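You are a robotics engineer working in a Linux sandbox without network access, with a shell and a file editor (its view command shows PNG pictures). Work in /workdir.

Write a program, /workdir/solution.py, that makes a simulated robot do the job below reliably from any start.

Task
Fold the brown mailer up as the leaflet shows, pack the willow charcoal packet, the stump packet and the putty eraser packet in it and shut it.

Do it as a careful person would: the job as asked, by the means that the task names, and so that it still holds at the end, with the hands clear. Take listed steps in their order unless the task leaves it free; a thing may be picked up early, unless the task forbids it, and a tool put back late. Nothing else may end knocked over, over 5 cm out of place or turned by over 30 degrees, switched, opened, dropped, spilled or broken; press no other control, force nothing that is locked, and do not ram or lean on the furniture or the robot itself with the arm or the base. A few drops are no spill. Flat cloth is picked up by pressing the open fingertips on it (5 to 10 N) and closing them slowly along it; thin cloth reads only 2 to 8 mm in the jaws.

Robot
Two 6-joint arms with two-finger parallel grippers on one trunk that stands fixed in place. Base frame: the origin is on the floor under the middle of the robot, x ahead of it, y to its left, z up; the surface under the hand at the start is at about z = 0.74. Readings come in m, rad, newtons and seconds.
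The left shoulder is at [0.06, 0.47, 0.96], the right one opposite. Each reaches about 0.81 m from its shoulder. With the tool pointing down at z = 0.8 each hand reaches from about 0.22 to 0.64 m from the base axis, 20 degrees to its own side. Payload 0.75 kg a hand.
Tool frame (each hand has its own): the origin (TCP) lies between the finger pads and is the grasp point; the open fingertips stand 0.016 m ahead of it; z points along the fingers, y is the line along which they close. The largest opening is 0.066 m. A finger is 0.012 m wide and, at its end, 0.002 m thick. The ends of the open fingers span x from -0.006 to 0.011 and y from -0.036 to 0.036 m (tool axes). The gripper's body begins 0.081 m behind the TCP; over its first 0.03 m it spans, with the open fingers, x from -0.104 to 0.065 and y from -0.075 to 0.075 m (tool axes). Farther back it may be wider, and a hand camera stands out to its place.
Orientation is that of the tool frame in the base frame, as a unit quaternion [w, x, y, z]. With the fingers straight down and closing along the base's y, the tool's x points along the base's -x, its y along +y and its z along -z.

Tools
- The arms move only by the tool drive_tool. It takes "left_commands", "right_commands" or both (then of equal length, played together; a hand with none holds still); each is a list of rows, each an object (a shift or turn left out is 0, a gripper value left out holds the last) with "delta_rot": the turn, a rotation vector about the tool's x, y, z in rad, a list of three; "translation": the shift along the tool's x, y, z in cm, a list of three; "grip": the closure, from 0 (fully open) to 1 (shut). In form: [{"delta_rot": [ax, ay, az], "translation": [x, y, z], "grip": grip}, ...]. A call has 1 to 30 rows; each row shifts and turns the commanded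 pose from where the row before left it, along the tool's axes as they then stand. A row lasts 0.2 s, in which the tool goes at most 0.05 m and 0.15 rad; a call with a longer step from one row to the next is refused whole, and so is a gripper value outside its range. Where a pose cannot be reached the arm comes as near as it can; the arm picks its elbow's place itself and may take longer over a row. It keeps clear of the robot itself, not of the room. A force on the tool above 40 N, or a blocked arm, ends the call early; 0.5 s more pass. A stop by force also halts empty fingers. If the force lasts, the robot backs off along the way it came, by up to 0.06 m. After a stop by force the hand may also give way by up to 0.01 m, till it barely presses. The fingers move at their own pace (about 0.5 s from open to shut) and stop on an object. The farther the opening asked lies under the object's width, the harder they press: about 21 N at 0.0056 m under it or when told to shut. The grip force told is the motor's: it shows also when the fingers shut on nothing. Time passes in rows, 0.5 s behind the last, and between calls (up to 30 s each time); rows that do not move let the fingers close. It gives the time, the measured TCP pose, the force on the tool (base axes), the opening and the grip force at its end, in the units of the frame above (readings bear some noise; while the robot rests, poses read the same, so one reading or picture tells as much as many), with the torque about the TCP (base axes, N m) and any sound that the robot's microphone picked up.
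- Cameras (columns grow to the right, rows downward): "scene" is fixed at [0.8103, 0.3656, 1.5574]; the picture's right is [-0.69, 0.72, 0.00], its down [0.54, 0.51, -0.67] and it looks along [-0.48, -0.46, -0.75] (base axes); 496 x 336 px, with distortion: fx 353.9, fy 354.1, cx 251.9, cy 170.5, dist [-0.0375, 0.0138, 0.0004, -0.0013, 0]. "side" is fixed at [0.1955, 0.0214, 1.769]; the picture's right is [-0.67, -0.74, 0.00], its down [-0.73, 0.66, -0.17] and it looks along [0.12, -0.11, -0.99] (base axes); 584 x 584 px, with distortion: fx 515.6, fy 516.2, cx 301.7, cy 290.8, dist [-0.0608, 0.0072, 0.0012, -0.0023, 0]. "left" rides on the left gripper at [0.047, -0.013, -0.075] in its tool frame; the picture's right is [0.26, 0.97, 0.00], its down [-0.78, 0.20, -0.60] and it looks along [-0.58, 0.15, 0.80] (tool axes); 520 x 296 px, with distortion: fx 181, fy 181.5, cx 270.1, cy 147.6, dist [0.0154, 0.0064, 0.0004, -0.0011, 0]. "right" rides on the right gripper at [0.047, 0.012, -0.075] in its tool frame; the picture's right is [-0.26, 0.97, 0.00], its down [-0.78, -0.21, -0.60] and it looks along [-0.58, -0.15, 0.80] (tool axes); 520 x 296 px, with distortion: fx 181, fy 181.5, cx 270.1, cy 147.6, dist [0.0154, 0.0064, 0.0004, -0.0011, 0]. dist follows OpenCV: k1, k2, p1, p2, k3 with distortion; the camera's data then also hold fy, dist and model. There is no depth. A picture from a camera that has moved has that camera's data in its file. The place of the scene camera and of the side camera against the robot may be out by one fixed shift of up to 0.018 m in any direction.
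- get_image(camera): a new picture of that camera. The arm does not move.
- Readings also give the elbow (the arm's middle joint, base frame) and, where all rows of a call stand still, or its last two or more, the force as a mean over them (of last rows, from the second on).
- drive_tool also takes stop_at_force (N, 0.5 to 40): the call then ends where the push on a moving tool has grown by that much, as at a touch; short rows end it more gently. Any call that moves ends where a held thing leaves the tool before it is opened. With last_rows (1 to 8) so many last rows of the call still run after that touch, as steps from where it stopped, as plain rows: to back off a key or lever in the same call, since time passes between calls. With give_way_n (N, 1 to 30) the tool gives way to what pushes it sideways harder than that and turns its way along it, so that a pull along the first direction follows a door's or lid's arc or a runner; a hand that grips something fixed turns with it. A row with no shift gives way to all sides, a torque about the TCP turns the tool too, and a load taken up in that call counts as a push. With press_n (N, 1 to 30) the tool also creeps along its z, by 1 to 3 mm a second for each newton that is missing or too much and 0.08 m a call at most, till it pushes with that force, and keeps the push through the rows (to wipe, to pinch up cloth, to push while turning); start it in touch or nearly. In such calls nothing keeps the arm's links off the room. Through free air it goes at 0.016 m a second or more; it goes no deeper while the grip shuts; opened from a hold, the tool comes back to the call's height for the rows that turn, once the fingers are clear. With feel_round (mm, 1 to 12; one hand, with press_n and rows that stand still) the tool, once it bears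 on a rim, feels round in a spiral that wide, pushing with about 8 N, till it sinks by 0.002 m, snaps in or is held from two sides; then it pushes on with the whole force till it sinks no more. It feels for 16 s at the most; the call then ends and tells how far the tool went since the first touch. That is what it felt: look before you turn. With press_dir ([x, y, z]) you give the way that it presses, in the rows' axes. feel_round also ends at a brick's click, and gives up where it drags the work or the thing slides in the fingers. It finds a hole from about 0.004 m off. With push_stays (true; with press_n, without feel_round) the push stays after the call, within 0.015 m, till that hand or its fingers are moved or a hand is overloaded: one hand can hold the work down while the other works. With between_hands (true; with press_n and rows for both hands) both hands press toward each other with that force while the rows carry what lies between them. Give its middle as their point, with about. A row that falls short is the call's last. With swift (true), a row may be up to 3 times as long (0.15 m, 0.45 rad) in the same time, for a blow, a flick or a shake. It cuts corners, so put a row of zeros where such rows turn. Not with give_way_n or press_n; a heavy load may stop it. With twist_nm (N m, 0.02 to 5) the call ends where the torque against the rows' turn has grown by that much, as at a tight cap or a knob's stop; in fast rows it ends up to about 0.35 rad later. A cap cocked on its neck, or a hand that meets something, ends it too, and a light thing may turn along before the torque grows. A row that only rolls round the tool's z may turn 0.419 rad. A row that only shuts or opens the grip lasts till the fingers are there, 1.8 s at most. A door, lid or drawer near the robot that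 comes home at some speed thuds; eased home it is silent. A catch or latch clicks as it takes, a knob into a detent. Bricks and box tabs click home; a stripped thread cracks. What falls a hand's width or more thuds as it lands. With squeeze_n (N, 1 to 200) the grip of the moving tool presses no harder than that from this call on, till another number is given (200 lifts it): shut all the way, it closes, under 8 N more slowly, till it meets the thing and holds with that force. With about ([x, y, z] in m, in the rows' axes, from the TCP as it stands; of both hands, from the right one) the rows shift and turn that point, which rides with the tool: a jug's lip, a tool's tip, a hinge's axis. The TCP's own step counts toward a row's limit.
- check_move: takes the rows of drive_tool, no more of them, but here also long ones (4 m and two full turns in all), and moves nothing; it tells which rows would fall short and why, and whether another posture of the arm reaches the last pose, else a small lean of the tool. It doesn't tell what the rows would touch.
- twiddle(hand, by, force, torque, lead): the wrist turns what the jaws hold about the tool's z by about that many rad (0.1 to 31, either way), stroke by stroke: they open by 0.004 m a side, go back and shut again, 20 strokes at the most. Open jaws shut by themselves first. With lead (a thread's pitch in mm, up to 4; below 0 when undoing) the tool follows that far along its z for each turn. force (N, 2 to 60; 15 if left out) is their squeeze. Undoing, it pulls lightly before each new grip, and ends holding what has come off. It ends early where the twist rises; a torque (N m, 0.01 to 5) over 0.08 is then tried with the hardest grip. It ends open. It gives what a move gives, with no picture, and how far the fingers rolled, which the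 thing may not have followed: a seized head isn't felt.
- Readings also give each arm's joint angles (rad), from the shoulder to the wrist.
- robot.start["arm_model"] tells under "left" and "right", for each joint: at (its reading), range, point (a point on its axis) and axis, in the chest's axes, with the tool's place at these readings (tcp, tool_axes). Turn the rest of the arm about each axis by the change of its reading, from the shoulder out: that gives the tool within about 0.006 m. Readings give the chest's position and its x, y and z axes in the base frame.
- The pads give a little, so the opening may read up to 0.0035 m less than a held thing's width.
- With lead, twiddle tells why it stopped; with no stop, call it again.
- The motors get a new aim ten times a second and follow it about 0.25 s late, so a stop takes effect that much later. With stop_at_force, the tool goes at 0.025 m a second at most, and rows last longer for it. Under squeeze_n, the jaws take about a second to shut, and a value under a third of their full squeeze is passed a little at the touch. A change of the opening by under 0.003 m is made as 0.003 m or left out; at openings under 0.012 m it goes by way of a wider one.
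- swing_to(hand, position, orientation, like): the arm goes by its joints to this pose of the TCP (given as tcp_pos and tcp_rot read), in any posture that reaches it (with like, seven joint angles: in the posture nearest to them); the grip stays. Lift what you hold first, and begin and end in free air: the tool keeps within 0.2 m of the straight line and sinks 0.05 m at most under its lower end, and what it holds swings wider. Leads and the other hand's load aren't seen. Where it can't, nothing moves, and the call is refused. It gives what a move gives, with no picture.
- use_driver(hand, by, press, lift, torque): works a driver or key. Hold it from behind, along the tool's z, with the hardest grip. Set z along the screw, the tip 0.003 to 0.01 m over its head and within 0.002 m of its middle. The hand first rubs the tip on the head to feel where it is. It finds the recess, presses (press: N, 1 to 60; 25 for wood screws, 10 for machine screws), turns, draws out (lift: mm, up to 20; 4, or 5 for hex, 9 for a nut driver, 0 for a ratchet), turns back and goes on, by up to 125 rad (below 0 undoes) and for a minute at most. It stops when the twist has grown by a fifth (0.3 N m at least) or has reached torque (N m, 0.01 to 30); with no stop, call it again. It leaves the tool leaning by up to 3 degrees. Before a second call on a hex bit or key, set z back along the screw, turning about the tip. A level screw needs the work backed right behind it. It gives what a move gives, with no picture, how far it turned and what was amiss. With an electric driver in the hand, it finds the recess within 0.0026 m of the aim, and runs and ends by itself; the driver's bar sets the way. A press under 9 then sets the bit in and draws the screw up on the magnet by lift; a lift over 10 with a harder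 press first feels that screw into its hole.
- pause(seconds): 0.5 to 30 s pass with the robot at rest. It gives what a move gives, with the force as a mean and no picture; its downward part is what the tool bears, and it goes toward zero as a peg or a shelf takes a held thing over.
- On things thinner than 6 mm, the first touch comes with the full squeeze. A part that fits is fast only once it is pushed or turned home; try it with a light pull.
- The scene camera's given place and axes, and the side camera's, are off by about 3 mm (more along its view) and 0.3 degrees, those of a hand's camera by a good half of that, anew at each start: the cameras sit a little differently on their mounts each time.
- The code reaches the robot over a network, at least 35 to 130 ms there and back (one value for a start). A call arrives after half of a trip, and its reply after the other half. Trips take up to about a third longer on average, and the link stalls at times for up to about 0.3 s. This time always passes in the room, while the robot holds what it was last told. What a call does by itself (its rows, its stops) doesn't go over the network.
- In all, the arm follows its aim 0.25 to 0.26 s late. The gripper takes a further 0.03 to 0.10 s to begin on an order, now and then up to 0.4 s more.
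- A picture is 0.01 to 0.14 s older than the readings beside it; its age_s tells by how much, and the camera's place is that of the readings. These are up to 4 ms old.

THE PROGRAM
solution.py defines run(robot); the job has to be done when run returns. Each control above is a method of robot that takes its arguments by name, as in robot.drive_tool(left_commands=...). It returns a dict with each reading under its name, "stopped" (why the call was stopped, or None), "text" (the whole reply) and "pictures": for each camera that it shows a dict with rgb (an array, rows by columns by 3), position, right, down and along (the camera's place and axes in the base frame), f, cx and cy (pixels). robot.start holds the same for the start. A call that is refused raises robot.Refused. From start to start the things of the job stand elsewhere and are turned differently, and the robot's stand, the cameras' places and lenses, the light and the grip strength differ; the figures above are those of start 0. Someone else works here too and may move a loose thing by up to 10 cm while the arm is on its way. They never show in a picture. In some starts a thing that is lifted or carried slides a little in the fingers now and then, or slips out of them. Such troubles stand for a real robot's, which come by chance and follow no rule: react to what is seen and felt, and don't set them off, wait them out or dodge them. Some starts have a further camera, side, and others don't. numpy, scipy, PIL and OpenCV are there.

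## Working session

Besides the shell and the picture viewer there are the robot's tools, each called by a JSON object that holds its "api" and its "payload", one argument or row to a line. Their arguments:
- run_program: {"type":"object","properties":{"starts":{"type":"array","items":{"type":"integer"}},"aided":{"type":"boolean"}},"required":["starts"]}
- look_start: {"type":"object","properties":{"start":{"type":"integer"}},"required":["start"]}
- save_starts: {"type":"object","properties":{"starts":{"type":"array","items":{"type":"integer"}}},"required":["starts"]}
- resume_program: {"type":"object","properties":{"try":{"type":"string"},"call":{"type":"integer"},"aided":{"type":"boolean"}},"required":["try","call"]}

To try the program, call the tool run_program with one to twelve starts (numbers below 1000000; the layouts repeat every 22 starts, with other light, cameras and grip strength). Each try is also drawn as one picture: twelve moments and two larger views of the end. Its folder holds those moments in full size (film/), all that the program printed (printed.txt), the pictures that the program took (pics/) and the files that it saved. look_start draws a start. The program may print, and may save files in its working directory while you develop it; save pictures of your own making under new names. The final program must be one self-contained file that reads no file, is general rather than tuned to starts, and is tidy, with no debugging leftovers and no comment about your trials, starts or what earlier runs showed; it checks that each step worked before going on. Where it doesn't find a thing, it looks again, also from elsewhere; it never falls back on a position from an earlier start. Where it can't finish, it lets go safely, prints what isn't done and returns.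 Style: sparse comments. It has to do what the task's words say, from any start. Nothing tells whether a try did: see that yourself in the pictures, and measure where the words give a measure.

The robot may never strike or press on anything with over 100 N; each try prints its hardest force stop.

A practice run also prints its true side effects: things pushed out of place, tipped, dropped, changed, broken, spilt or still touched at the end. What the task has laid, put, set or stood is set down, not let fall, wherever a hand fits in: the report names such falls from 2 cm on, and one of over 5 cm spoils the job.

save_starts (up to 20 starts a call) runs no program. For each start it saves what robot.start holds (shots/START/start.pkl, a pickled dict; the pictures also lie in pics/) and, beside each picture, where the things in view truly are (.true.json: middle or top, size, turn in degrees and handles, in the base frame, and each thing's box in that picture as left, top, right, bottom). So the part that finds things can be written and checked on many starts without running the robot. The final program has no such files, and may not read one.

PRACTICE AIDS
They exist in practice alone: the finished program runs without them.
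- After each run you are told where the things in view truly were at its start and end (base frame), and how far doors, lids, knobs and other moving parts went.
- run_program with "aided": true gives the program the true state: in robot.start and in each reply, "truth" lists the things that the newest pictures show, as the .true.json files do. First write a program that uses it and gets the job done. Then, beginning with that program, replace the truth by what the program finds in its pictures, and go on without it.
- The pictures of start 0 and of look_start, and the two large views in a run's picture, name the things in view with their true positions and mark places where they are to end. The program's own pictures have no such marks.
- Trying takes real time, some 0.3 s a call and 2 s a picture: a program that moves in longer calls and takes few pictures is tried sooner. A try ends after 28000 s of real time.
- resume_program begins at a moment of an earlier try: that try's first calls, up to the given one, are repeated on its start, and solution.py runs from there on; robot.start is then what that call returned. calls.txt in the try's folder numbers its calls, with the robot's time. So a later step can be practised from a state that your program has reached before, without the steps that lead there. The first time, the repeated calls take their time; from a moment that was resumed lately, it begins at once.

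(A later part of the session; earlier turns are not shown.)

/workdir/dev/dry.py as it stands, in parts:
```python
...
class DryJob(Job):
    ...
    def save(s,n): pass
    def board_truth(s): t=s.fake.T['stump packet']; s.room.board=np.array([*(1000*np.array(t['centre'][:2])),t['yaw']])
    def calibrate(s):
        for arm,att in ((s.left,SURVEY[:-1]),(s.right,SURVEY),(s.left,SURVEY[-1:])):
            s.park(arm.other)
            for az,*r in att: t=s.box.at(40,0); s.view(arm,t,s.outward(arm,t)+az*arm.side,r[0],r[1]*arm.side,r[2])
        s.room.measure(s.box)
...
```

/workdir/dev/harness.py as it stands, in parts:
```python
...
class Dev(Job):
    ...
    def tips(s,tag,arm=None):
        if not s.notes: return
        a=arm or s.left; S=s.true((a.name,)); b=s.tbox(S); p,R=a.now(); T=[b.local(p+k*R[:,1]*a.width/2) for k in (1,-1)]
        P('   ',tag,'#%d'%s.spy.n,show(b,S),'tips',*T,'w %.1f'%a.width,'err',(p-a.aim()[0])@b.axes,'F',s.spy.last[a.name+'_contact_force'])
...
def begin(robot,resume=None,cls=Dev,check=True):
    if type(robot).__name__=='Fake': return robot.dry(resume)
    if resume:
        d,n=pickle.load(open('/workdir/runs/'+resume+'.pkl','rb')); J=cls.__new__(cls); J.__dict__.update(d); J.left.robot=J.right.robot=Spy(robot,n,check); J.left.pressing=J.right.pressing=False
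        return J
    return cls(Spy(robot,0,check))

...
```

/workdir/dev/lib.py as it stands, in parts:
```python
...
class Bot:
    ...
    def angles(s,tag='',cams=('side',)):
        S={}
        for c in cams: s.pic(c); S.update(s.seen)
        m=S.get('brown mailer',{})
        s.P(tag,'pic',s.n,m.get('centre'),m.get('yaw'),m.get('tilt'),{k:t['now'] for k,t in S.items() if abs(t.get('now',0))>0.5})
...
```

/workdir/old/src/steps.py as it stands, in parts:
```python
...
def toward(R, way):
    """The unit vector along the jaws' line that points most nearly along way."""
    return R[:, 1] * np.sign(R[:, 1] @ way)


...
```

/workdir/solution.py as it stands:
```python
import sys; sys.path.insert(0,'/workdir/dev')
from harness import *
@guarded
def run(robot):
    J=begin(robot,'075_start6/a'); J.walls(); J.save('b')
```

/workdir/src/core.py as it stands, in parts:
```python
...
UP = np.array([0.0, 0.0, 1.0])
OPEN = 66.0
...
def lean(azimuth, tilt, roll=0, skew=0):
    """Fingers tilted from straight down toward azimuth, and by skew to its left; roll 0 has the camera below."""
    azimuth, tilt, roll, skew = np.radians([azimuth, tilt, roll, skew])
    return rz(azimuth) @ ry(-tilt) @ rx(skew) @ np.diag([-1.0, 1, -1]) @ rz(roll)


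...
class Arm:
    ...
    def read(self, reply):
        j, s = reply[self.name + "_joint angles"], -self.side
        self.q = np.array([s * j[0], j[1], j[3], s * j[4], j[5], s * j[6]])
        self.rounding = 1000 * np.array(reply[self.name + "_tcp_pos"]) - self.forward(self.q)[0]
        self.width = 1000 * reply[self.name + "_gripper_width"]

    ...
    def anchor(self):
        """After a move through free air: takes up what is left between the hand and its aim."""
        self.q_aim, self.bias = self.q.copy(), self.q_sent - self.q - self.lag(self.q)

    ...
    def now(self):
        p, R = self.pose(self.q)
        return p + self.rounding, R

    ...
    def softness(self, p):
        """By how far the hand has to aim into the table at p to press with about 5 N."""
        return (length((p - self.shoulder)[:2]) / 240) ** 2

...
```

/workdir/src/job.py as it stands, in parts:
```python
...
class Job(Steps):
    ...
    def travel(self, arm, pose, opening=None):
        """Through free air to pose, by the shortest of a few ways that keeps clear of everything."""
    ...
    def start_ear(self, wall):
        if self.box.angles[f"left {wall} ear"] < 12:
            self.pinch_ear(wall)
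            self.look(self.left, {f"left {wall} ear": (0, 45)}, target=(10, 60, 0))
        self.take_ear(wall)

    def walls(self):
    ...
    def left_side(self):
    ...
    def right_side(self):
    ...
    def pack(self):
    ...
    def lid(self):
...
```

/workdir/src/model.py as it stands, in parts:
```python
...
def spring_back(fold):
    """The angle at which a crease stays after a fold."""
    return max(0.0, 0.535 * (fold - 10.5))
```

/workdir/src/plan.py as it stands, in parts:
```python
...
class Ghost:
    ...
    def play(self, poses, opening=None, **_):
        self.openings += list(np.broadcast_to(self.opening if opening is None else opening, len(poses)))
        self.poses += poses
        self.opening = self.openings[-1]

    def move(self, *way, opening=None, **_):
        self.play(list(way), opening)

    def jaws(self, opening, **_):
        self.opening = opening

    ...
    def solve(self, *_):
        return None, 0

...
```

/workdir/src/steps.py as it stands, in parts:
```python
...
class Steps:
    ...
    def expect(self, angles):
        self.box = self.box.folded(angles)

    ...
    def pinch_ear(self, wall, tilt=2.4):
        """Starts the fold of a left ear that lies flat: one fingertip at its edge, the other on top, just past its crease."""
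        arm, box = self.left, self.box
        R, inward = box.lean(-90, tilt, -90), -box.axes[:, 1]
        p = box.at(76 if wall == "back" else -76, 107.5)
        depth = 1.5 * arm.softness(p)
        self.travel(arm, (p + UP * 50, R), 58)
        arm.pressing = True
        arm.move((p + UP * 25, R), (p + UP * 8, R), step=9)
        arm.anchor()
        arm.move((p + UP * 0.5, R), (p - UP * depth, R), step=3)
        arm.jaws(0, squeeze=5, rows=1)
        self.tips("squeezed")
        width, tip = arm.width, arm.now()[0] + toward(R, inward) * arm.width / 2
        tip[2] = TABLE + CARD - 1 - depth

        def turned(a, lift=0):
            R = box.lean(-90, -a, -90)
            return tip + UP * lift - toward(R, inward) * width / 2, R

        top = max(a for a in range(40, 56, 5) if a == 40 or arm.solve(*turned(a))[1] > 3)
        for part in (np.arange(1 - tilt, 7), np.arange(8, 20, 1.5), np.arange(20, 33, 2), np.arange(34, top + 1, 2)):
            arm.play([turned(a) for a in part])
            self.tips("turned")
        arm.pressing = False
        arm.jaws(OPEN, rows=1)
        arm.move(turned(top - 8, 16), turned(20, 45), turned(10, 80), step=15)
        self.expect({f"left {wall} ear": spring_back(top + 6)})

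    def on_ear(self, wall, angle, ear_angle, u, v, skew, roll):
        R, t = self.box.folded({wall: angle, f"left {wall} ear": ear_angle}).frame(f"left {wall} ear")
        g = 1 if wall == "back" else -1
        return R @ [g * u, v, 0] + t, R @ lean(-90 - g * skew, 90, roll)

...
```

```bash
cd /workdir; cat $(ls -d runs/*_start* | tail -1)/log.txt | cut -c1-170; sed -i "s/075_start8/075_start6/" solution.py
```

```text
room -124.06 35.98
    squeezed #62 (351 24 -39.1)  tips [-75.9 131.9   0.3] [-75.9  79.1   2.7] w 52.9 err [ 4.4 -2.2  6.3] F [-6.5, 6.8, 15.1]
    turned #65 (352 23 -39.5) Lfe=11 tips [-75.8 131.2   9.1] [-75.7  79.3   2.9] w 52.3 err [ 2.  -0.3  6. ] F [-10.5, 10.6, 13.1]
    turned #68 (352 23 -39.5) Lfe=24 tips [-76.1 127.8  19.6] [-75.9  79.1   3.2] w 51.4 err [ 2.4 -0.9  6. ] F [-7.1, 9.8, 12.1]
    turned #71 (352 23 -39.7) Lfe=37 tips [-76.8 122.2  29.2] [-75.7  82.5   3.9] w 47.0 err [2.4 0.8 5.5] F [-2.7, 5.0, 9.0]
    turned #74 (352 24 -39.8) Lfe=14 tips [-79.   93.   17.2] [-79.   93.   17.2] w 0.0 err [-1.  -0.9 -1.2] F [-4.8, 13.2, 5.3]
look l #81 t115 (343 15 -40.3) Lfe=14 z 1 tilt 0 | err [ 0.5 -0.1  0.2] ag 0.83  cpu 0.5
    astride #89 (343 15 -40.3) Lfe=14 tips [-78.9 125.5   2. ] [-78.9 110.3  17.1] w 21.4 err [-0.9 -0.1 -0.9] F [-6.7, 6.2, 8.4]
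    ear held #94 (337 11 -42.2) Lfe=43 | l at [-78.1 110.9  25.1] err [1.9 2.8 3.9] w 2.1
station [348. 220.  -7.] 24.01
look l #103 t137 (347 212 -8.6) Lfe=22 z 1 tilt 0 | err [ 0.3  0.8 -0.1] ag 0.87  cpu 0.4
    squeezed #113 (351 213 -9.6) Lfe=22 tips [ 74.5 132.6  -0.1] [74.9 80.4  2.4] w 52.3 err [ 4.7 -1.3  5.5] F [-8.8, 2.0, 14.5]
    turned #116 (352 212 -9.9) Lfe=22 Lbe=10 tips [ 74.5 132.    8.3] [75.1 81.   2.5] w 51.4 err [ 1.9 -0.   5. ] F [-13.3, 6.8, 13.1]
    turned #119 (352 212 -9.9) Lfe=22 Lbe=23 tips [ 74.4 128.8  18.7] [74.9 80.7  2.9] w 50.6 err [ 1.7 -0.6  5.1] F [-11.1, 5.7, 11.1]
    turned #122 (352 211 -10.0) Lfe=22 Lbe=14 tips [ 74.3 124.9  27.9] [75.6 86.1  3.6] w 45.8 err [2.1 1.6 4.5] F [-9.5, 7.6, 8.7]
    turned #125 (352 213 -9.7) Lfe=22 Lbe=11 tips [72.7 95.8 17.7] [72.7 95.8 17.7] w 0.0 err [-0.9  0.2 -0.8] F [-9.8, 9.2, 4.3]
look l #132 t169 (352 200 -9.4) Lfe=22 Lbe=11 z 1 tilt 0 | err [ 0.2  1.3 -0.1] ag 0.84  cpu 0.5
    astride #140 (352 200 -9.3) Lfe=22 Lbe=11 tips [ 80.3 128.6   3.1] [ 80.3 113.1  18.5] w 21.8 err [0.3 1.7 0.3] F [1.6, 1.4, 6.2]
    ear held #145 (352 194 -10.3) Lfe=22 Lbe=41 | l at [ 80.5 116.4  26.5] err [3.7 4.3 5.2] w 2.3
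station [348. 256. -21.] 15.08
look l #158 t198 (346 240 -18.0) back=31 Lfe=22 Lbe=20 z 1 tilt 0 | err [1.  1.4 0.1] ag 0.73  cpu 0.7
    astride #168 (346 240 -18.0) back=31 Lfe=22 Lbe=20 tips [ 74.5 104.4  31.4] [ 83.2 118.3  17. ] w 21.8 err [-0.3  0.9 -0.1] F [2.6, 1.3, 3.5]
    ear held #173 (341 245 -21.7) back=28 lid=-2 Lfe=22 Lbe=41 | l at [ 74.8 104.3  32.4] err [0.8 0.6 0.1] w 2.1
    over #178 (337 246 -23.3) back=143 Lfe=22 Lbe=-22 Rbe=-12 | l at [ 29.  109.1  31. ] err [3.3 3.9 4.8] w 2.7
look l #187 t235 (350 234 -14.1) back=74 Lfe=22 Lbe=3 z -0 tilt 0 | err [ 0.7  1.  -0.1] ag 0.81  cpu 0.9
    astride #195 (350 234 -14.2) back=74 Lfe=22 Lbe=3 tips [-77.9 123.    2.8] [-77.7 107.1  18.5] w 22.3 err [ 0.1  0.3 -0.9] F [2.1, 1.9, 3.3]
    ear held #200 (349 232 -14.9) back=73 Lfe=45 Lbe=3 | l at [-77.1 107.4  22.5] err [1.5 1.2 1. ] w 2.1
station [390. 238. -14.] 16.71
look l #211 t259 (387 233 -15.4) front=17 back=70 Lfe=23 Lbe=3 z -0 tilt 0 | err [ 0.7  1.  -0.1] ag 0.80  cpu 0.8
    astride #219 (387 233 -15.5) front=17 back=70 Lfe=23 Lbe=3 tips [-87.1 118.4  10.4] [-82.2 102.8  25.7] w 22.5 err [-1.2  0.3 -0.4] F [-4.9, -1.0, 7.0]
    ear held #224 (398 236 -11.8) front=12 back=69 Lfe=45 Lbe=3 | l at [-82.9 103.   28.1] err [1.4 1.2 0.8] w 2.1
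    over #230 (403 225 -8.6) front=144 back=68 Lfe=-22 Lbe=2 Rfe=-18 | l at [-29.2 108.5  28.8] err [ 0.7 -5.1  2.6] w 2.1
look l #239 t318 (386 225 -16.1) front=86 back=68 Lfe=3 Lbe=2 z -0 tilt 0 | err [1.1 1.2 0. ] ag 0.82 Lfe-23 cpu 0.8
SAVED b call 240
```

{"api": "resume_program", "payload": {
  "try": "075_start6",
  "call": 53,
  "aided": true
}}

```text
start 6: the program ran to its end; ended at 140 s after 55 calls; force stops 0; side effects: none; picture: runs/079_start6/film.png
truly, at the start (base frame, m): brown mailer middle [0.311, 0.045, 0.741], turned -90.0 degrees; willow charcoal packet middle [0.506, -0.397, 0.766], turned -151.0 degrees; brown mailer inside top [0.315, 0.045, 0.743], turned -90.0 degrees; stump packet middle [0.464, -0.323, 0.766], turned -151.0 degrees; putty eraser packet middle [0.422, -0.249, 0.766], turned -151.0 degrees; brown mailer front wall middle [0.229, 0.045, 0.741], turned to 0.0 degrees (shut 90.0, open 0.0); brown mailer right front ear middle [0.23, -0.063, 0.741], turned to -0.0 degrees (shut 90.0, open 0.0); brown mailer right outer wall middle [0.311, -0.075, 0.741], turned to -0.0 degrees (shut 90.0, open 0.0); brown mailer right wall top middle [0.311, -0.11, 0.741], turned to -0.0 degrees (shut 90.0, open 0.0); brown mailer back wall middle [0.395, 0.044, 0.741], turned to -0.0 degrees (shut 90.0, open 0.0); brown mailer right back ear middle [0.393, -0.063, 0.741], turned to 0.0 degrees (shut 90.0, open 0.0); brown mailer right inner wall middle [0.311, -0.144, 0.741], turned to -0.0 degrees (shut 90.0, open 0.0); brown mailer left front ear middle [0.23, 0.152, 0.741], turned to -0.0 degrees (shut 90.0, open 0.0); brown mailer left outer wall middle [0.311, 0.165, 0.741], turned to -0.0 degrees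 (shut 90.0, open 0.0); brown mailer left back ear middle [0.393, 0.152, 0.741], turned to 0.0 degrees (shut 90.0, open 0.0); brown mailer lid middle [0.476, 0.044, 0.741], turned to -0.0 degrees (shut 90.0, open 0.0)
truly, at the end (base frame, m): brown mailer middle [0.314, 0.031, 0.742], turned -92.0 degrees; willow charcoal packet middle [0.506, -0.397, 0.766], turned -151.0 degrees; brown mailer inside top [0.318, 0.03, 0.743], turned -92.0 degrees; stump packet middle [0.464, -0.323, 0.766], turned -151.0 degrees; putty eraser packet middle [0.422, -0.249, 0.766], turned -151.0 degrees; brown mailer left inner wall middle [0.32, 0.219, 0.742], turned to 0.0 degrees (shut 90.0, open 0.0); brown mailer left wall top middle [0.319, 0.185, 0.742], turned to 0.0 degrees (shut 90.0, open 0.0); brown mailer left outer wall middle [0.318, 0.15, 0.742], turned to 0.0 degrees (shut 90.0, open 0.0); brown mailer left back ear middle [0.399, 0.136, 0.743], turned to 2.9 degrees (shut 90.0, open 0.0); brown mailer left front ear middle [0.236, 0.14, 0.742], turned to 0.0 degrees (shut 90.0, open 0.0); brown mailer left lid wing middle [0.482, 0.126, 0.742], turned to 0.1 degrees (shut 90.0, open 0.0); goods board middle [0.464, -0.323, 0.749], turned -151.0 degrees; brown mailer back wall middle [0.397, 0.028, 0.742], turned to -0.0 degrees (shut 90.0, open 0.0); brown mailer front wall middle [0.232, 0.033, 0.742], turned to -0.0 degrees (shut 90.0, open 0.0); brown mailer lid middle [0.479, 0.026, 0.741], turned to 0.0 degrees (shut 90.0, open 0.0)
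truly, parts that move: brown mailer front wall turns from 90 (shut) to 0 (open) degrees: 0 at the start, 0 to 0 on the way, -0 at the end; brown mailer right front ear turns from 90 (shut) to 0 (open) degrees: -0 at the start, -0 to -0 on the way, 0 at the end; brown mailer right outer wall turns from 90 (shut) to 0 (open) degrees: -0 at the start, -0 to -0 on the way, 0 at the end; brown mailer right wall top turns from 90 (shut) to 0 (open) degrees: -0 at the start, -0 to -0 on the way, -0 at the end; brown mailer back wall turns from 90 (shut) to 0 (open) degrees: -0 at the start, -0 to -0 on the way, -0 at the end; brown mailer right back ear turns from 90 (shut) to 0 (open) degrees: 0 at the start, 0 to 0 on the way, 0 at the end; brown mailer right inner wall turns from 90 (shut) to 0 (open) degrees: -0 at the start, -0 to -0 on the way, -0 at the end; brown mailer left front ear turns from 90 (shut) to 0 (open) degrees: -0 at the start, -0 to -0 on the way, 0 at the end
```

```bash
cd /workdir; cat $(ls -d runs/*_start* | tail -1)/log.txt | cut -c1-170
```

```text
room 12.02 -19.74
    squeezed #62 (320 38 -0.6)  tips [ 77.2 133.5  -0.5] [77.5 78.5  2.2] w 55.0 err [ 2.5 -1.5  6.6] F [-6.1, 7.6, 14.1]
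    turned #65 (321 37 -1.5) Lbe=10 tips [ 77.  132.9   7.8] [77.5 81.3  2.4] w 51.9 err [ 2.4 -1.4  5.9] F [-10.4, 9.6, 8.8]
    turned #68 (321 37 -1.6) Lbe=3 tips [ 76.  120.5  13.1] [76.5 90.1  3.2] w 32.0 err [ 1.1 -2.   3.3] F [-4.7, 3.6, 3.5]
    turned #71 (321 37 -1.5) Lbe=2 tips [ 75.6 103.   11.6] [ 75.6 103.   11.6] w 0.0 err [ 0.3 -0.9  1. ] F [-12.8, 15.3, 3.7]
    turned #74 (321 37 -1.5) Lbe=2 tips [ 74.3 101.1  14.2] [ 74.3 101.1  14.2] w 0.0 err [-1.1 -0.6  0.5] F [-13.1, 18.1, 3.9]
look l #81 t109 (324 29 -1.9) Lbe=2 z 1 tilt 0 | err [1.1 0.6 0. ] ag 0.85  cpu 0.5
    astride #89 (323 25 -2.0)  tips [ 83.2 134.4   4.9] [ 83.3 118.9  20.3] w 21.8 err [2.3 0.6 2.1] F [2.9, 1.3, 6.0]
    ear held #94 (322 24 -2.1) Lbe=3 | l at [ 80.4 108.9  22.3] err [-0.6 -1.4  1.1] w 0.0
station [362. 256. -21.] 14.35
look l #107 t140 (322 24 -2.1) Lbe=3 z 1 tilt 0 | err [ 20.3 188.8  -2.6] ag 0.03 back+60 Lbe+47 cpu 0.7
ENDED Trouble the left arm cannot reach [452. 169. 801.] ['walls:148', 'fold_wall:129', 'take_ear:90', 'travel:38', 'arc:238', 'joints:173']
```

```bash
cd /workdir
python3 - <<'E'
s=open('src/steps.py').read()
a=s.index("        depth = 1.5 * arm.softness(p)"); b=s.index("    def on_ear(")
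s=s[:a]+'''        depth = 2.6 * arm.softness(p)
        self.travel(arm, (p + UP * 50, R), 58)
        arm.pressing = True
        arm.move((p + UP * 25, R), (p + UP * 8, R), step=9)
        arm.anchor()
        arm.move((p + UP * 0.3, R), step=3)
        p[2] = arm.now()[0][2] - depth
        arm.move((p, R), step=3)
        arm.jaws(0, squeeze=7, rows=1)
        self.tips("squeezed")
        width, tip = arm.width, np.r_[arm.now()[0][:2], p[2] + 1] + toward(R, inward) * arm.width / 2

        def turned(a, lift=0):
            R = box.lean(-90, -a, -90)
            return tip + UP * lift - toward(R, inward) * width / 2, R

        top = max(a for a in range(40, 56, 5) if a == 40 or arm.solve(*turned(a))[1] > 3)
        arm.play([turned(a) for a in (*np.arange(1 - tilt, 4), 6, *range(10, top + 1, 5))])
        self.tips("turned")
        arm.pressing = False
        arm.play([turned(top, depth + 1), turned(top - 2, depth + 6)], [0, OPEN])
        arm.move(turned(top - 8, depth + 16), turned(20, 50), turned(10, 85), step=15)
        self.expect({f"left {wall} ear": spring_back(top + 6)})

'''+s[b:]
open('src/steps.py','w').write(s)
s=open('src/job.py').read()
s=s.replace('''        if self.box.angles[f"left {wall} ear"] < 12:
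            self.pinch_ear(wall)
''','''        for tilt in (2.4, 2.0, 2.8, 2.4):
            if self.box.angles[f"left {wall} ear"] > 16:
                break
            self.pinch_ear(wall, tilt)
''')
open('src/job.py','w').write(s)
E
cat > solution.py <<'E'
import sys; sys.path.insert(0,'/workdir/dev')
from harness import *
@guarded
def run(robot):
    J=begin(robot); J.calibrate(); J.board_truth(); J.save('a')
    J.walls(); J.save('b'); J.left_side(); J.save('c'); J.right_side(); J.save('d'); J.pack(); J.save('e'); J.lid()
E
python3 dev/dry.py 6,18 
```

```text
start 6
17 -27 ; [348 256 -21] 15 ; [348 256 -21] 21 ; [390 148   0] 15 ; [390 148   0] 15 ; [390 148   0] 25 ; [390 148   0] 25 ; [390 148   0] 15 ; [376 112   0] 16 ; [376 112   0] 15 ; [376 112   0] 14 ; [376 112   0] 19 ; [376 112   0] 25 ; [376  94  -7] 18 ; willow 10 ; stump 10 ; putty  10 ; [376  94  -7] 20
    220 pack/pick | room -12 [ 443. -273.  762.]
    time 1038
start 18
23 10 ; [362 220 -21] 16 ; [362 220 -21] 21 ; [362 238 -14] 15 ; [362 238 -14] 21 ; [362 238 -14] 19 ; [320 166  -7] 4 ; [418 220 -28] 6 ; [348 220  -7] 10 ; [348 220  -7] 9 ; [362 130  14] 10 ; [334 130   0] 17 ; [320  94  -7] 17 ; willow 10 ; stump 10 ; putty  10 ; [320  94  -7] 11
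    169 left_side/hold | room 6 [189. 147. 838.]
    170 left_side/station/shift/carry | room 7 [190. 146. 838.]
    171 left_side/carry | room 3 [187. 141. 834.]
    174 left_side/carry | room 6 [189. 141. 836.]
    186 left_side/station/shift/carry | room 9 [354. -27. 763.]
    186 left_side/station/lift | room 6 [353. -34. 763.]
    187 left_side/roll_side | room 1 [186. 230. 830.]
    188 left_side/let_go | room 3 [349. -67. 775.]
    196 right_side/sweep_ear | room 9 [358. -21. 764.]
    199 right_side/raise_side | room 10 [ 320. -123.  784.]
    220 pack/pick/travel | card>finger 0 [ 134. -114.  115.]
    220 pack/pick | room -12 [417. -85. 762.]
    249 lid/carry | room 8 [340. -84. 782.]
    252 lid/let_go | room 8 [340. -84. 782.]
    time 1045
```

{"api": "run_program", "payload": {
  "starts": [6,18],
  "aided": true
}}

```text
start 6: the program ran to its end; ended at 118 s after 86 calls; force stops 0; side effects: mailer back is still touched; mailer left back ear is still touched; picture: runs/080_start6/film.png
truly, at the start (base frame, m): brown mailer middle [0.311, 0.045, 0.741], turned -90.0 degrees; willow charcoal packet middle [0.506, -0.397, 0.766], turned -151.0 degrees; brown mailer inside top [0.315, 0.045, 0.743], turned -90.0 degrees; stump packet middle [0.464, -0.323, 0.766], turned -151.0 degrees; putty eraser packet middle [0.422, -0.249, 0.766], turned -151.0 degrees; brown mailer front wall middle [0.229, 0.045, 0.741], turned to 0.0 degrees (shut 90.0, open 0.0); brown mailer right front ear middle [0.23, -0.063, 0.741], turned to -0.0 degrees (shut 90.0, open 0.0); brown mailer right outer wall middle [0.311, -0.075, 0.741], turned to -0.0 degrees (shut 90.0, open 0.0); brown mailer right wall top middle [0.311, -0.11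, 0.741], turned to -0.0 degrees (shut 90.0, open 0.0); brown mailer back wall middle [0.395, 0.044, 0.741], turned to -0.0 degrees (shut 90.0, open 0.0); brown mailer right back ear middle [0.393, -0.063, 0.741], turned to 0.0 degrees (shut 90.0, open 0.0); brown mailer right inner wall middle [0.311, -0.144, 0.741], turned to -0.0 degrees (shut 90.0, open 0.0); brown mailer left front ear middle [0.23, 0.152, 0.741], turned to -0.0 degrees (shut 90.0, open 0.0); brown mailer left outer wall middle [0.311, 0.165, 0.741], turned to -0.0 degrees (shut 90.0, open 0.0); brown mailer left back ear middle [0.393, 0.152, 0.741], turned to 0.0 degrees (shut 90.0, open 0.0); brown mailer lid middle [0.476, 0.044, 0.741], turned to -0.0 degrees (shut 90.0, open 0.0)
truly, at the end (base frame, m): brown mailer middle [0.317, 0.031, 0.742], turned -91.0 degrees; willow charcoal packet middle [0.506, -0.397, 0.766], turned -151.0 degrees; stump packet middle [0.464, -0.323, 0.766], turned -151.0 degrees; putty eraser packet middle [0.422, -0.249, 0.766], turned -151.0 degrees; brown mailer left back ear middle [0.401, 0.136, 0.748], turned to 15.4 degrees (shut 90.0, open 0.0); brown mailer left outer wall middle [0.32, 0.151, 0.742], turned to 0.0 degrees (shut 90.0, open 0.0); brown mailer left lid wing middle [0.484, 0.127, 0.742], turned to 0.1 degrees (shut 90.0, open 0.0); brown mailer left wall top middle [0.321, 0.186, 0.742], turned to -0.0 degrees (shut 90.0, open 0.0); brown mailer back wall middle [0.4, 0.029, 0.741], turned to -0.0 degrees (shut 90.0, open 0.0); brown mailer left inner wall middle [0.322, 0.22, 0.742], turned to 0.0 degrees (shut 90.0, open 0.0); brown mailer lid middle [0.482, 0.027, 0.741], turned to 0.0 degrees (shut 90.0, open 0.0); brown mailer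 left front ear middle [0.238, 0.14, 0.742], turned to 0.0 degrees (shut 90.0, open 0.0); brown mailer front wall middle [0.235, 0.033, 0.742], turned to -0.0 degrees (shut 90.0, open 0.0); brown mailer tuck flap middle [0.559, 0.025, 0.742], turned to 0.0 degrees (shut 90.0, open 0.0); brown mailer right back ear middle [0.396, -0.079, 0.742], turned to 0.0 degrees (shut 90.0, open 0.0); brown mailer right lid wing middle [0.479, -0.073, 0.742], turned to 0.0 degrees (shut 90.0, open 0.0)
truly, parts that move: brown mailer front wall turns from 90 (shut) to 0 (open) degrees: 0 at the start, 0 to 0 on the way, -0 at the end; brown mailer right front ear turns from 90 (shut) to 0 (open) degrees: -0 at the start, -0 to -0 on the way, 0 at the end; brown mailer right outer wall turns from 90 (shut) to 0 (open) degrees: -0 at the start, -0 to -0 on the way, 0 at the end; brown mailer right wall top turns from 90 (shut) to 0 (open) degrees: -0 at the start, -0 to -0 on the way, -0 at the end; brown mailer back wall turns from 90 (shut) to 0 (open) degrees: -0 at the start, -0 to -0 on the way, -0 at the end; brown mailer right back ear turns from 90 (shut) to 0 (open) degrees: 0 at the start, 0 to 0 on the way, 0 at the end; brown mailer right inner wall turns from 90 (shut) to 0 (open) degrees: -0 at the start, -0 to -0 on the way, -0 at the end; brown mailer left front ear turns from 90 (shut) to 0 (open) degrees: -0 at the start, -0 to -0 on the way, 0 at the end

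start 18: the program ran to its end; ended at 985 s after 648 calls; force stops 0; side effects: mailer front is still touched; mailer flap is still touched; mailer left roll is still touched; picture: runs/080_start18/film.png
truly, at the start (base frame, m): brown mailer middle [0.331, 0.278, 0.741], turned -97.0 degrees; willow charcoal packet middle [0.351, -0.181, 0.766], turned 149.0 degrees; brown mailer inside top [0.335, 0.278, 0.743], turned -97.0 degrees; stump packet middle [0.395, -0.108, 0.766], turned 149.0 degrees; putty eraser packet middle [0.439, -0.035, 0.766], turned 149.0 degrees; goods board middle [0.395, -0.108, 0.749], turned 149.0 degrees; brown mailer right inner wall middle [0.307, 0.091, 0.741], turned to -0.0 degrees (shut 90.0, open 0.0); brown mailer right wall top middle [0.311, 0.125, 0.741], turned to -0.0 degrees (shut 90.0, open 0.0); brown mailer right outer wall middle [0.316, 0.159, 0.741], turned to -0.0 degrees (shut 90.0, open 0.0); brown mailer right back ear middle [0.398, 0.161, 0.741], turned to 0.0 degrees (shut 90.0, open 0.0); brown mailer right lid wing middle [0.481, 0.158, 0.741], turned to 0.0 degrees (shut 90.0, open 0.0); brown mailer back wall middle [0.414, 0.268, 0.741], turned to -0.0 degrees (shut 90.0, open 0.0); brown mailer right front ear middle [0.236, 0.182, 0.741], turned to -0.0 degrees (shut 90.0, open 0.0); brown mailer front wall middle [0.249, 0.289, 0.741], turned to 0.0 degrees (shut 90.0, open 0.0); brown mailer left outer wall middle [0.346, 0.397, 0.741], turned to -0.0 degrees (shut 90.0, open 0.0); brown mailer lid middle [0.494, 0.257, 0.741], turned to -0.0 degrees (shut 90.0, open 0.0)
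truly, at the end (base frame, m): brown mailer middle [0.327, 0.106, 0.742], turned -97.0 degrees; willow charcoal packet middle [0.323, 0.111, 0.751], turned 84.0 degrees; brown mailer inside top [0.331, 0.106, 0.743], turned -97.0 degrees; stump packet middle [0.323, 0.109, 0.767], turned 84.0 degrees; putty eraser packet middle [0.451, -0.044, 0.766], turned 146.0 degrees; brown mailer left front ear middle [0.307, 0.194, 0.772], turned to 89.4 degrees (shut 90.0, open 0.0); brown mailer left wall top middle [0.337, 0.191, 0.804], turned to 95.0 degrees (shut 90.0, open 0.0); brown mailer front wall middle [0.275, 0.113, 0.773], turned to 87.6 degrees (shut 90.0, open 0.0); brown mailer left inner wall middle [0.337, 0.187, 0.773], turned to 84.3 degrees (shut 90.0, open 0.0); brown mailer left outer wall middle [0.338, 0.194, 0.773], turned to 89.6 degrees (shut 90.0, open 0.0); brown mailer right lid wing middle [0.398, -0.003, 0.843], turned to 0.0 degrees (shut 90.0, open 0.0); brown mailer left back ear middle [0.366, 0.188, 0.771], turned to 89.4 degrees (shut 90.0, open 0.0); brown mailer back wall middle [0.378, 0.1, 0.773], turned to 90.4 degrees (shut 90.0, open 0.0); brown mailer right front ear middle [0.287, 0.025, 0.773], turned to 89.5 degrees (shut 90.0, open 0.0); brown mailer tuck flap middle [0.46, 0.091, 0.902], turned to -0.0 degrees (shut 90.0, open 0.0); goods board middle [0.404, -0.114, 0.749], turned 146.0 degrees
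truly, parts that move: brown mailer right inner wall turns from 90 (shut) to 0 (open) degrees: -0 at the start, -0 to 109.5 on the way, 99.3 at the end; brown mailer right wall top turns from 90 (shut) to 0 (open) degrees: -0 at the start, -0.1 to 99.2 on the way, 79.9 at the end; brown mailer right outer wall turns from 90 (shut) to 0 (open) degrees: -0 at the start, -2 to 90.4 on the way, 89.6 at the end; brown mailer right back ear turns from 90 (shut) to 0 (open) degrees: 0 at the start, -13 to 126.9 on the way, 89.4 at the end; brown mailer right lid wing turns from 90 (shut) to 0 (open) degrees: 0 at the start, 0 to 0 on the way, 0 at the end; brown mailer back wall turns from 90 (shut) to 0 (open) degrees: -0 at the start, -0 to 143.7 on the way, 90.4 at the end; brown mailer right front ear turns from 90 (shut) to 0 (open) degrees: -0 at the start, -23.4 to 156.7 on the way, 89.5 at the end; brown mailer front wall turns from 90 (shut) to 0 (open) degrees: 0 at the start, -0.1 to 146.5 on the way, 87.6 at the end
```

```bash
cd /workdir; for d in $(ls -d runs/*_start* | tail -2); do echo $d; grep -v "^survey\|astride\|ear held" $d/log.txt | cut -c1-200; done
```

```text
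runs/080_start18
CAL err 0.36 box [322.4 283.4  -6.8] true [331.  278.3  -7.3] left [ 0.9 -0.   0.  -1.6  2.7  1.3] [-0.2  4.8  0.8] [1.  0.8 0.1] right [-1.  -0.5  0.1  5.2 -0.4  3. ] [ 0.3 -4.8  1.1] [ 0.4 -0.2  2.5
SAVED a call 55
room 24.82 1.59
    squeezed #66 (324 284 -7.5)  tips [ 75.  133.1   0.3] [75.  79.8  2.8] w 53.4 err [ 2.2 -1.2  5.4] F [-13.3, 3.3, 19.9]
    turned #69 (324 282 -7.5) Lbe=19 tips [ 73.8 104.8  32.7] [74.  86.4  6.7] w 31.8 err [-0.9 -1.3 -0.5] F [-6.5, 6.1, 5.8]
look l #76 t105 (325 276 -7.8) Lbe=19 z 1 tilt 0 | err [ 0.1 -0.1  0.1] ag 0.83  cpu 0.4
station [348. 220. -21.] 14.89
look l #102 t133 (342 213 -17.6) back=33 Lbe=22 z -0 tilt 0 | err [0.3 0.4 0. ] ag 0.71  cpu 0.7
    over #122 (337 215 -19.4) back=144 Lbe=-24 Rbe=-12 | l at [ 31.1 107.2  31.6] err [3.3 1.7 5.4] w 2.4
look l #131 t167 (334 220 -19.7) back=73 Lbe=3 z -0 tilt 0 | err [-0.4  0.2 -0.1] ag 0.70  cpu 1.0
    squeezed #143 (335 218 -20.6) back=73 Lbe=3 tips [-77.6 133.1   0.7] [-77.8  78.    2.9] w 55.2 err [ 0.9 -1.8  3. ] F [-9.4, 7.0, 26.4]
    turned #146 (335 217 -20.2) back=72 Lfe=15 Lbe=3 tips [-78.2 102.9  35.8] [-78.2  84.4   9.6] w 32.1 err [-0.6 -2.3 -0.8] F [-3.8, 6.7, 4.0]
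look l #153 t191 (335 213 -19.5) back=72 Lfe=15 Lbe=3 z 1 tilt 0 | err [-0.   0.1  0.3] ag 0.72  cpu 0.5
    squeezed #165 (336 214 -19.6) back=72 Lfe=16 Lbe=3 tips [-75.7 130.4   0.8] [-76.1  78.2   3.1] w 52.2 err [ 0.4 -3.   3.3] F [-3.2, -0.6, 22.2]
    turned #168 (336 212 -19.1) back=72 Lfe=76 Lbe=3 tips [-75.5 107.7  39.4] [-75.7  85.2   7.2] w 39.3 err [0.  1.1 1.4] F [-3.1, 7.3, 11.1]
look l #175 t215 (336 205 -16.9) back=71 Lfe=37 Lbe=3 z -0 tilt 0 | err [0.2 0.2 0.1] ag 0.69  cpu 0.4
station [376. 220. -21.] 24.93
look l #199 t237 (377 217 -21.9) front=18 back=70 Lfe=37 Lbe=3 z -0 tilt 0 | err [-0.6 -0.1  0.1] ag 0.66 Lfe-12 cpu 0.6
    over #218 (385 213 -20.3) front=146 back=69 Lfe=-26 Lbe=3 Rfe=-23 | l at [-27.  104.3  28.7] err [ 3.8 -2.4  2.5] w 2.1
look l #227 t294 (385 214 -19.0) front=88 back=68 Lfe=5 Lbe=3 z -0 tilt 0 | err [ 0.3 -0.2  0.1] ag 0.68  cpu 0.8
SAVED b call 228
station [348. 238. -14.] 9.39
look l #245 t311 (346 243 -14.2) front=88 back=68 Lfe=5 Lbe=3? Rfe=-11 Rbe=-3 z 2 tilt 1 | err [-0.  -0.  -0.3] ag 0.77 Rfe+11 Rbe+3 cpu 0.2
  CHECK 247 right hand would fall short: row 8 (row 8: the arm would meet the robot's body; short by 0.01 m and 0.017 rad; no clear posture reaches the last pose from here; it does with the tool turne
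look l #251 t315 (344 239 -13.8) front=80 back=68 Lfe=5 Lbe=3? Rfe=-11 Rbe=-3 z 1 tilt 0 | err [-2.   0.3 -0.2] ag 0.80  cpu 0.2
    ear #264 (339 241 -12.7) front=80 back=68 Lfe=149 Lbe=3 Rfe=-11 Rbe=-3 | l at [-25.2  52.9  23.4] err [ 1.  -1.4  4. ] w 0.0 | r at [-57.3 -50.4  47.1] err [-5.  -0.9  1.1] w 2.4
look l #279 t439 (344 244 -12.9) front=85 back=68 Lfe=90 Lbe=3? Rfe=-11 Rbe=-3 z -0 tilt 0 | err [-0.1 -0.1 -0. ] ag 0.80  cpu 0.7
station [344.  243.7 -12.9] 11.33
    ear #297 (344 243 -12.2) front=85 back=68 Lfe=90 Lbe=149 Rfe=-11? Rbe=-3 | l at [35.2 55.7 22.8] err [-2.4  0.7 -0.4] w 0.0 | r at [ 68.7 -68.4  42.3] err [0.9 2.  0.2] w 1.8
look l #306 t476 (344 244 -12.4) front=85 back=68 Lfe=90? Lbe=76 Rfe=-11 Rbe=-3 z 1 tilt 0 | err [ 0.  -0.5  0.2] ag 0.82  cpu 0.7
station [343.8 244.  -12.4] 11.33
    before #316 (344 243 -13.2) front=85? back=66 Lfe=90? Lbe=76? Rfe=-11 Rbe=-3 tips [-28.8 239.4   6.4] [-28.3 206.9  35.8] w 43.8 err [ 0.2 -0.8 -0.6] F [-8.4, -1.3, 5.3]
    side up #323 (343 243 -12.2) front=85? back=67 Lfe=90 Lbe=90 Louter=90 Ltop=9 Linner=8 Rfe=-11? Rbe=-3 | l at [-23.1  60.1 125.6] err [0.8 0.4 0.3] w 44.1 | r at [ 68.8 -68.5  43.4] err [0.1 1.7 1
look l #334 t504 (343 244 -13.1) front=85 back=88 Lfe=90? Lbe=76? Louter=42? Rfe=-11 Rbe=-3 z 1 tilt 0 | err [-0.5 -1.4  0. ] ag 0.78  cpu 0.6
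station [320. 130. -14.] 2.24
look l #342 t511 (319 131 -13.9) front=85 back=88 Lfe=90? Lbe=76? Louter=42? Rfe=-11 Rbe=-3 z 1 tilt 0 | err [-0.7 -0.7  0. ] ag 0.76  cpu 0.2
    down #354 [90.2 97.9 45.4] tab [43.23, 11.94] w 48.0 at [-10.2  67.3   8.2] f/b 86 88 tilt 0 
    shut #361 [ 89.9  70.8 109.3] tab [81.94, 2.61] w 8.4 at [-10.3  86.1   9. ] f/b 86 88 tilt 0 
  call 365 ['heard: click']
    tilted #366 [ 90.4  79.8 100.5] tab [81.89, 1.52] w 11.7 at [-10.2  87.3   8. ] f/b 86 88 tilt 0 
    open #369 [89.6 79.8 99.5] tab [80.78, 1.62] w 23.7 at [-8.3 87.2  7.6] f/b 87 88 tilt 0 
    pressed #382 [90.4 94.  85.3] tab [80.7, -0.18] w 0.0 at [-4.7 85.6 67.1] f/b 85 89 tilt 0 
look l #391 t556 (321 130 -13.6) front=85? back=88? Lfe=90? Lbe=90? Louter=90? Ltop=94 Linner=90? Rfe=-11 Rbe=-2 z -0 tilt 0 | err [ 0.  -0.6 -0.1] ag 0.70 Ltop-4 cpu 0.3
SAVED c call 392
station [418. 220. -28.] 5.41
look r #409 t579 (422 221 -25.9) front=90 back=89 Lfe=90 Lbe=89 Louter=90 Ltop=95 Linner=84 Rfe=-11 Rbe=-2? z 5 tilt 3 | err [5.5 3.2 1.4] ag 0.51 front-5 Ltop-5 cpu 0.3
    ear #420 (432 225 -23.8) front=90 back=89 Lfe=89 Lbe=89 Louter=90 Ltop=95 Linner=84 Rfe=-11 Rbe=127 Router=-2 | l at [-52.2  45.8  49.1] err [9.7 2.1 5.8] w 2.7 | r at [ 18.6 -65.1  13.7] err [-1.
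look r #427 t690 (430 226 -24.7) front=90 back=89 Lfe=89 Lbe=89 Louter=90 Ltop=95 Linner=84 Rfe=-11 Rbe=85? z 4 tilt 3 | err [3.7 2.  0.5] ag 0.64 front-5 cpu 0.8
station [390. 202. -21.] 3.35
look r #435 t696 (387 204 -22.1) front=90 back=89 Lfe=89 Lbe=89 Louter=90 Ltop=95 Linner=84 Rfe=-11? Rbe=85? z 5 tilt 4 | err [5.9 1.6 1.2] ag 0.53 front-6 Louter-3 cpu 0.3
    ear #446 (386 200 -22.9) front=90 back=89 Lfe=89 Lbe=89 Louter=90 Ltop=95 Linner=84 Rfe=157 Rbe=75 Router=-2 | l at [-51.9  45.1  49.4] err [7.  0.5 6.1] w 2.7 | r at [-24.7 -49.8  10.7] err [ 4.4
look r #453 t807 (385 200 -22.7) front=90 back=89 Lfe=89 Lbe=89 Louter=90 Ltop=95 Linner=84 Rfe=94 Rbe=85? z 5 tilt 3 | err [4.6 1.4 1. ] ag 0.53 front-6 Rfe-6 cpu 0.7
station [320. 184.  -7.] 7.48
look r #461 t814 (321 183 -7.0) front=90 back=89 Lfe=89 Lbe=89 Louter=90 Ltop=95 Linner=84 Rfe=94 Rbe=85? z 5 tilt 4 | err [3.5 2.  0.8] ag 0.57 front-6 cpu 0.2
    before #471 (315 182 -7.2) front=90 back=89 Lfe=89 Lbe=89 Louter=90 Ltop=95 Linner=84 Rfe=94? Rbe=85? Router=-2 tips [ -19.8 -204.8   35.6] [ -19.7 -237.3    6.2] w 43.8 err [-1.3  0.4 -0.8] F [-3
    side up #478 (318 183 -6.0) front=90 back=89? Lfe=89 Lbe=89 Louter=90 Ltop=95 Linner=84 Rfe=94 Rbe=85? Rtop=14 Rinner=11 | l at [-51.5  45.1  49.7] err [ 4.  -1.7  3.5] w 2.7 | r at [-24.6 -55.1 1
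look r #487 t840 (319 182 -5.8) front=90 back=87 Lfe=89 Lbe=89 Louter=90 Ltop=95 Linner=84 Rfe=94 Rbe=85? Router=42? z 3 tilt 2 | err [1.6 1.6 0.1] ag 0.76 Rfe-3 cpu 0.6
station [362. 130.   7.] 3.02
look r #495 t845 (362 131 7.1) front=90 back=87 Lfe=89 Lbe=89 Louter=90 Ltop=95 Linner=84 Rfe=94 Rbe=85? Router=42? z 4 tilt 2 | err [1.  3.1 0.2] ag 0.61 front-4 Louter-3 Rfe-3 cpu 0.3
    down #507 [90.4 99.2 41.4] tab [-40.83, 13.47] w 48.6 at [ -7.  -67.8  19.7] f/b 89 87 tilt 0 
    shut #514 [ 90.1  70.6 109.5] tab [-81.95, 2.61] w 8.7 at [ -5.1 -87.4  17.7] f/b 89 87 tilt 1 
    tilted #519 [ 90.4  75.8 104.4] tab [-81.88, 1.99] w 12.3 at [ -4.7 -88.8  18.3] f/b 88 87 tilt 2 
    open #522 [ 89.7  77.7 101.5] tab [-80.72, 1.86] w 24.3 at [ -1.8 -85.5  15. ] f/b 88 87 tilt 2 
  call 524 ['heard: click']
    pressed #535 [89.6 79.9 99.4] tab [-80.78, 1.61] w 0.0 at [ -6.8 -76.3  61.2] f/b 89 87 tilt 3 
look r #540 t886 (361 124 5.5) front=89 back=89 Lfe=89 Lbe=89 Louter=89 Ltop=95 Linner=84 Rfe=90 Rbe=90? Router=90? Rtop=90? Rinner=90? z 4 tilt 3 | err [2.7 1.7 0.3] ag 0.55 front-4 Louter-4 cpu 0.3
SAVED d call 541
station [320. 112.  -7.] 17.57
look r #548 t890 (324 117 -5.8) front=89 back=89 Lfe=89 Lbe=89 Louter=90 Ltop=95 Linner=84 Rfe=90 Rbe=90? Router=90? Rtop=90? Rinner=99 z 3 tilt 3 | err [ 2.   0.6 -0.3] ag 0.77 front-4 Louter-3 Rinne
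    lid back #556 (331 119 -3.2) front=89 back=86 lid=-79 Lfe=89 Lbe=89 Louter=90 Ltop=95 Linner=84 Rfe=90? Rbe=89 Router=90? Rtop=90? Rinner=99? | l at [-51.9  43.5  50. ] err [10.4 -3.7  6.8] w 3.0 
look r #561 t904 (329 118 -3.9) front=89 back=88 lid=-40? Lfe=89 Lbe=89 Louter=90 Ltop=95 Linner=84 Rfe=89 Rbe=90? Router=90? Rtop=80 Rinner=99 z 1 tilt 1 | err [ 1.1  0.2 -0.4] ag 0.75 Rtop+10 cpu 0.
station [320. 112.  -7.] 17.45
look r #569 t909 (316 112 -9.6) front=89 back=89 lid=-40? Lfe=89 Lbe=89 Louter=90 Ltop=95 Linner=84 Rfe=90 Rbe=90? Router=90? Rtop=80 Rinner=99 z 3 tilt 3 | err [ 2.  -0.4 -0.4] ag 0.68 front-4 Louter
packet willow charcoal 10
    down #597 (317 110 -9.5) front=89 back=89 lid=-40? Lfe=89 Lbe=89 Louter=90 Ltop=95 Linner=84 Rfe=90 Rbe=89 Router=90 Rtop=80? Rinner=99 tips [14.   7.9 11.7] [-25.    7.1  11.2] w 39.0 err [-2.   
look r #606 t944 (315 109 -10.0) front=89 back=89 lid=-40? Lfe=89 Lbe=89 Louter=90 Ltop=95 Linner=84 Rfe=90 Rbe=90? Router=90? Rtop=80 Rinner=99 z 2 tilt 2 | err [ 1.7 -0.1 -0.4] ag 0.75  cpu 0.3
packet stump 10
    down #632 (314 107 -10.6) front=89 back=89 lid=-40? Lfe=89 Lbe=89? Louter=90 Ltop=95 Linner=84 Rfe=90 Rbe=89 Router=90 Rtop=80 Rinner=99 tips [14.1  7.3 26.6] [-21.    6.8  26.6] w 35.1 err [-1.2 
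look r #641 t978 (314 107 -10.5) front=89 back=89 lid=-40? Lfe=89 Lbe=89 Louter=90 Ltop=95 Linner=84 Rfe=90 Rbe=90? Router=90? Rtop=80 Rinner=99 z 3 tilt 2 | err [ 2.5 -0.3 -0.4] ag 0.73  cpu 0.3
packet putty eraser 10
ENDED Trouble the right arm was held up: None ['pack:220', 'pick:278', 'travel:45', 'drive:215']
runs/080_start6
CAL err 0.39 box [318.7  36.9  -0.8] true [311.2  44.8  -0.2] left [-0.7  0.9 -1.   0.1 -3.3 -2.8] [-1.3 -2.7  1.3] [ 2.  -2.   0.1] right [ 0.2  0.1  0.  -4.8  1.1 -1.3] [ 1.3  2.7 -2.3] [ 1.7  0.6 -
SAVED a call 53
room 10.99 -19.80
    squeezed #64 (321 35 -0.9)  tips [ 76.1 133.5  -0.9] [76.6 78.6  1.8] w 55.0 err [ 2.8 -3.   9.8] F [-6.7, 6.8, 23.8]
    turned #67 (322 32 -1.7) Lbe=15 tips [ 75.6 118.9  29.4] [76.3 86.6  3.1] w 41.7 err [ 1.8 -1.1  5.8] F [-9.2, 14.7, 9.3]
look l #74 t104 (323 25 -1.5) Lbe=14 z 1 tilt 0 | err [ 2.2 -0.2  0. ] ag 0.83  cpu 0.4
    squeezed #86 (325 23 -1.9) Lbe=15 tips [ 76.  130.6  -0.7] [76.1 79.2  1.8] w 51.5 err [ 2.8 -4.9 10.4] F [-8.6, 8.5, 20.1]
ENDED Trouble the left arm cannot reach [404. 119. 749.] ['walls:146', 'start_ear:115', 'pinch_ear:72', 'play:219', 'joints:173']
```

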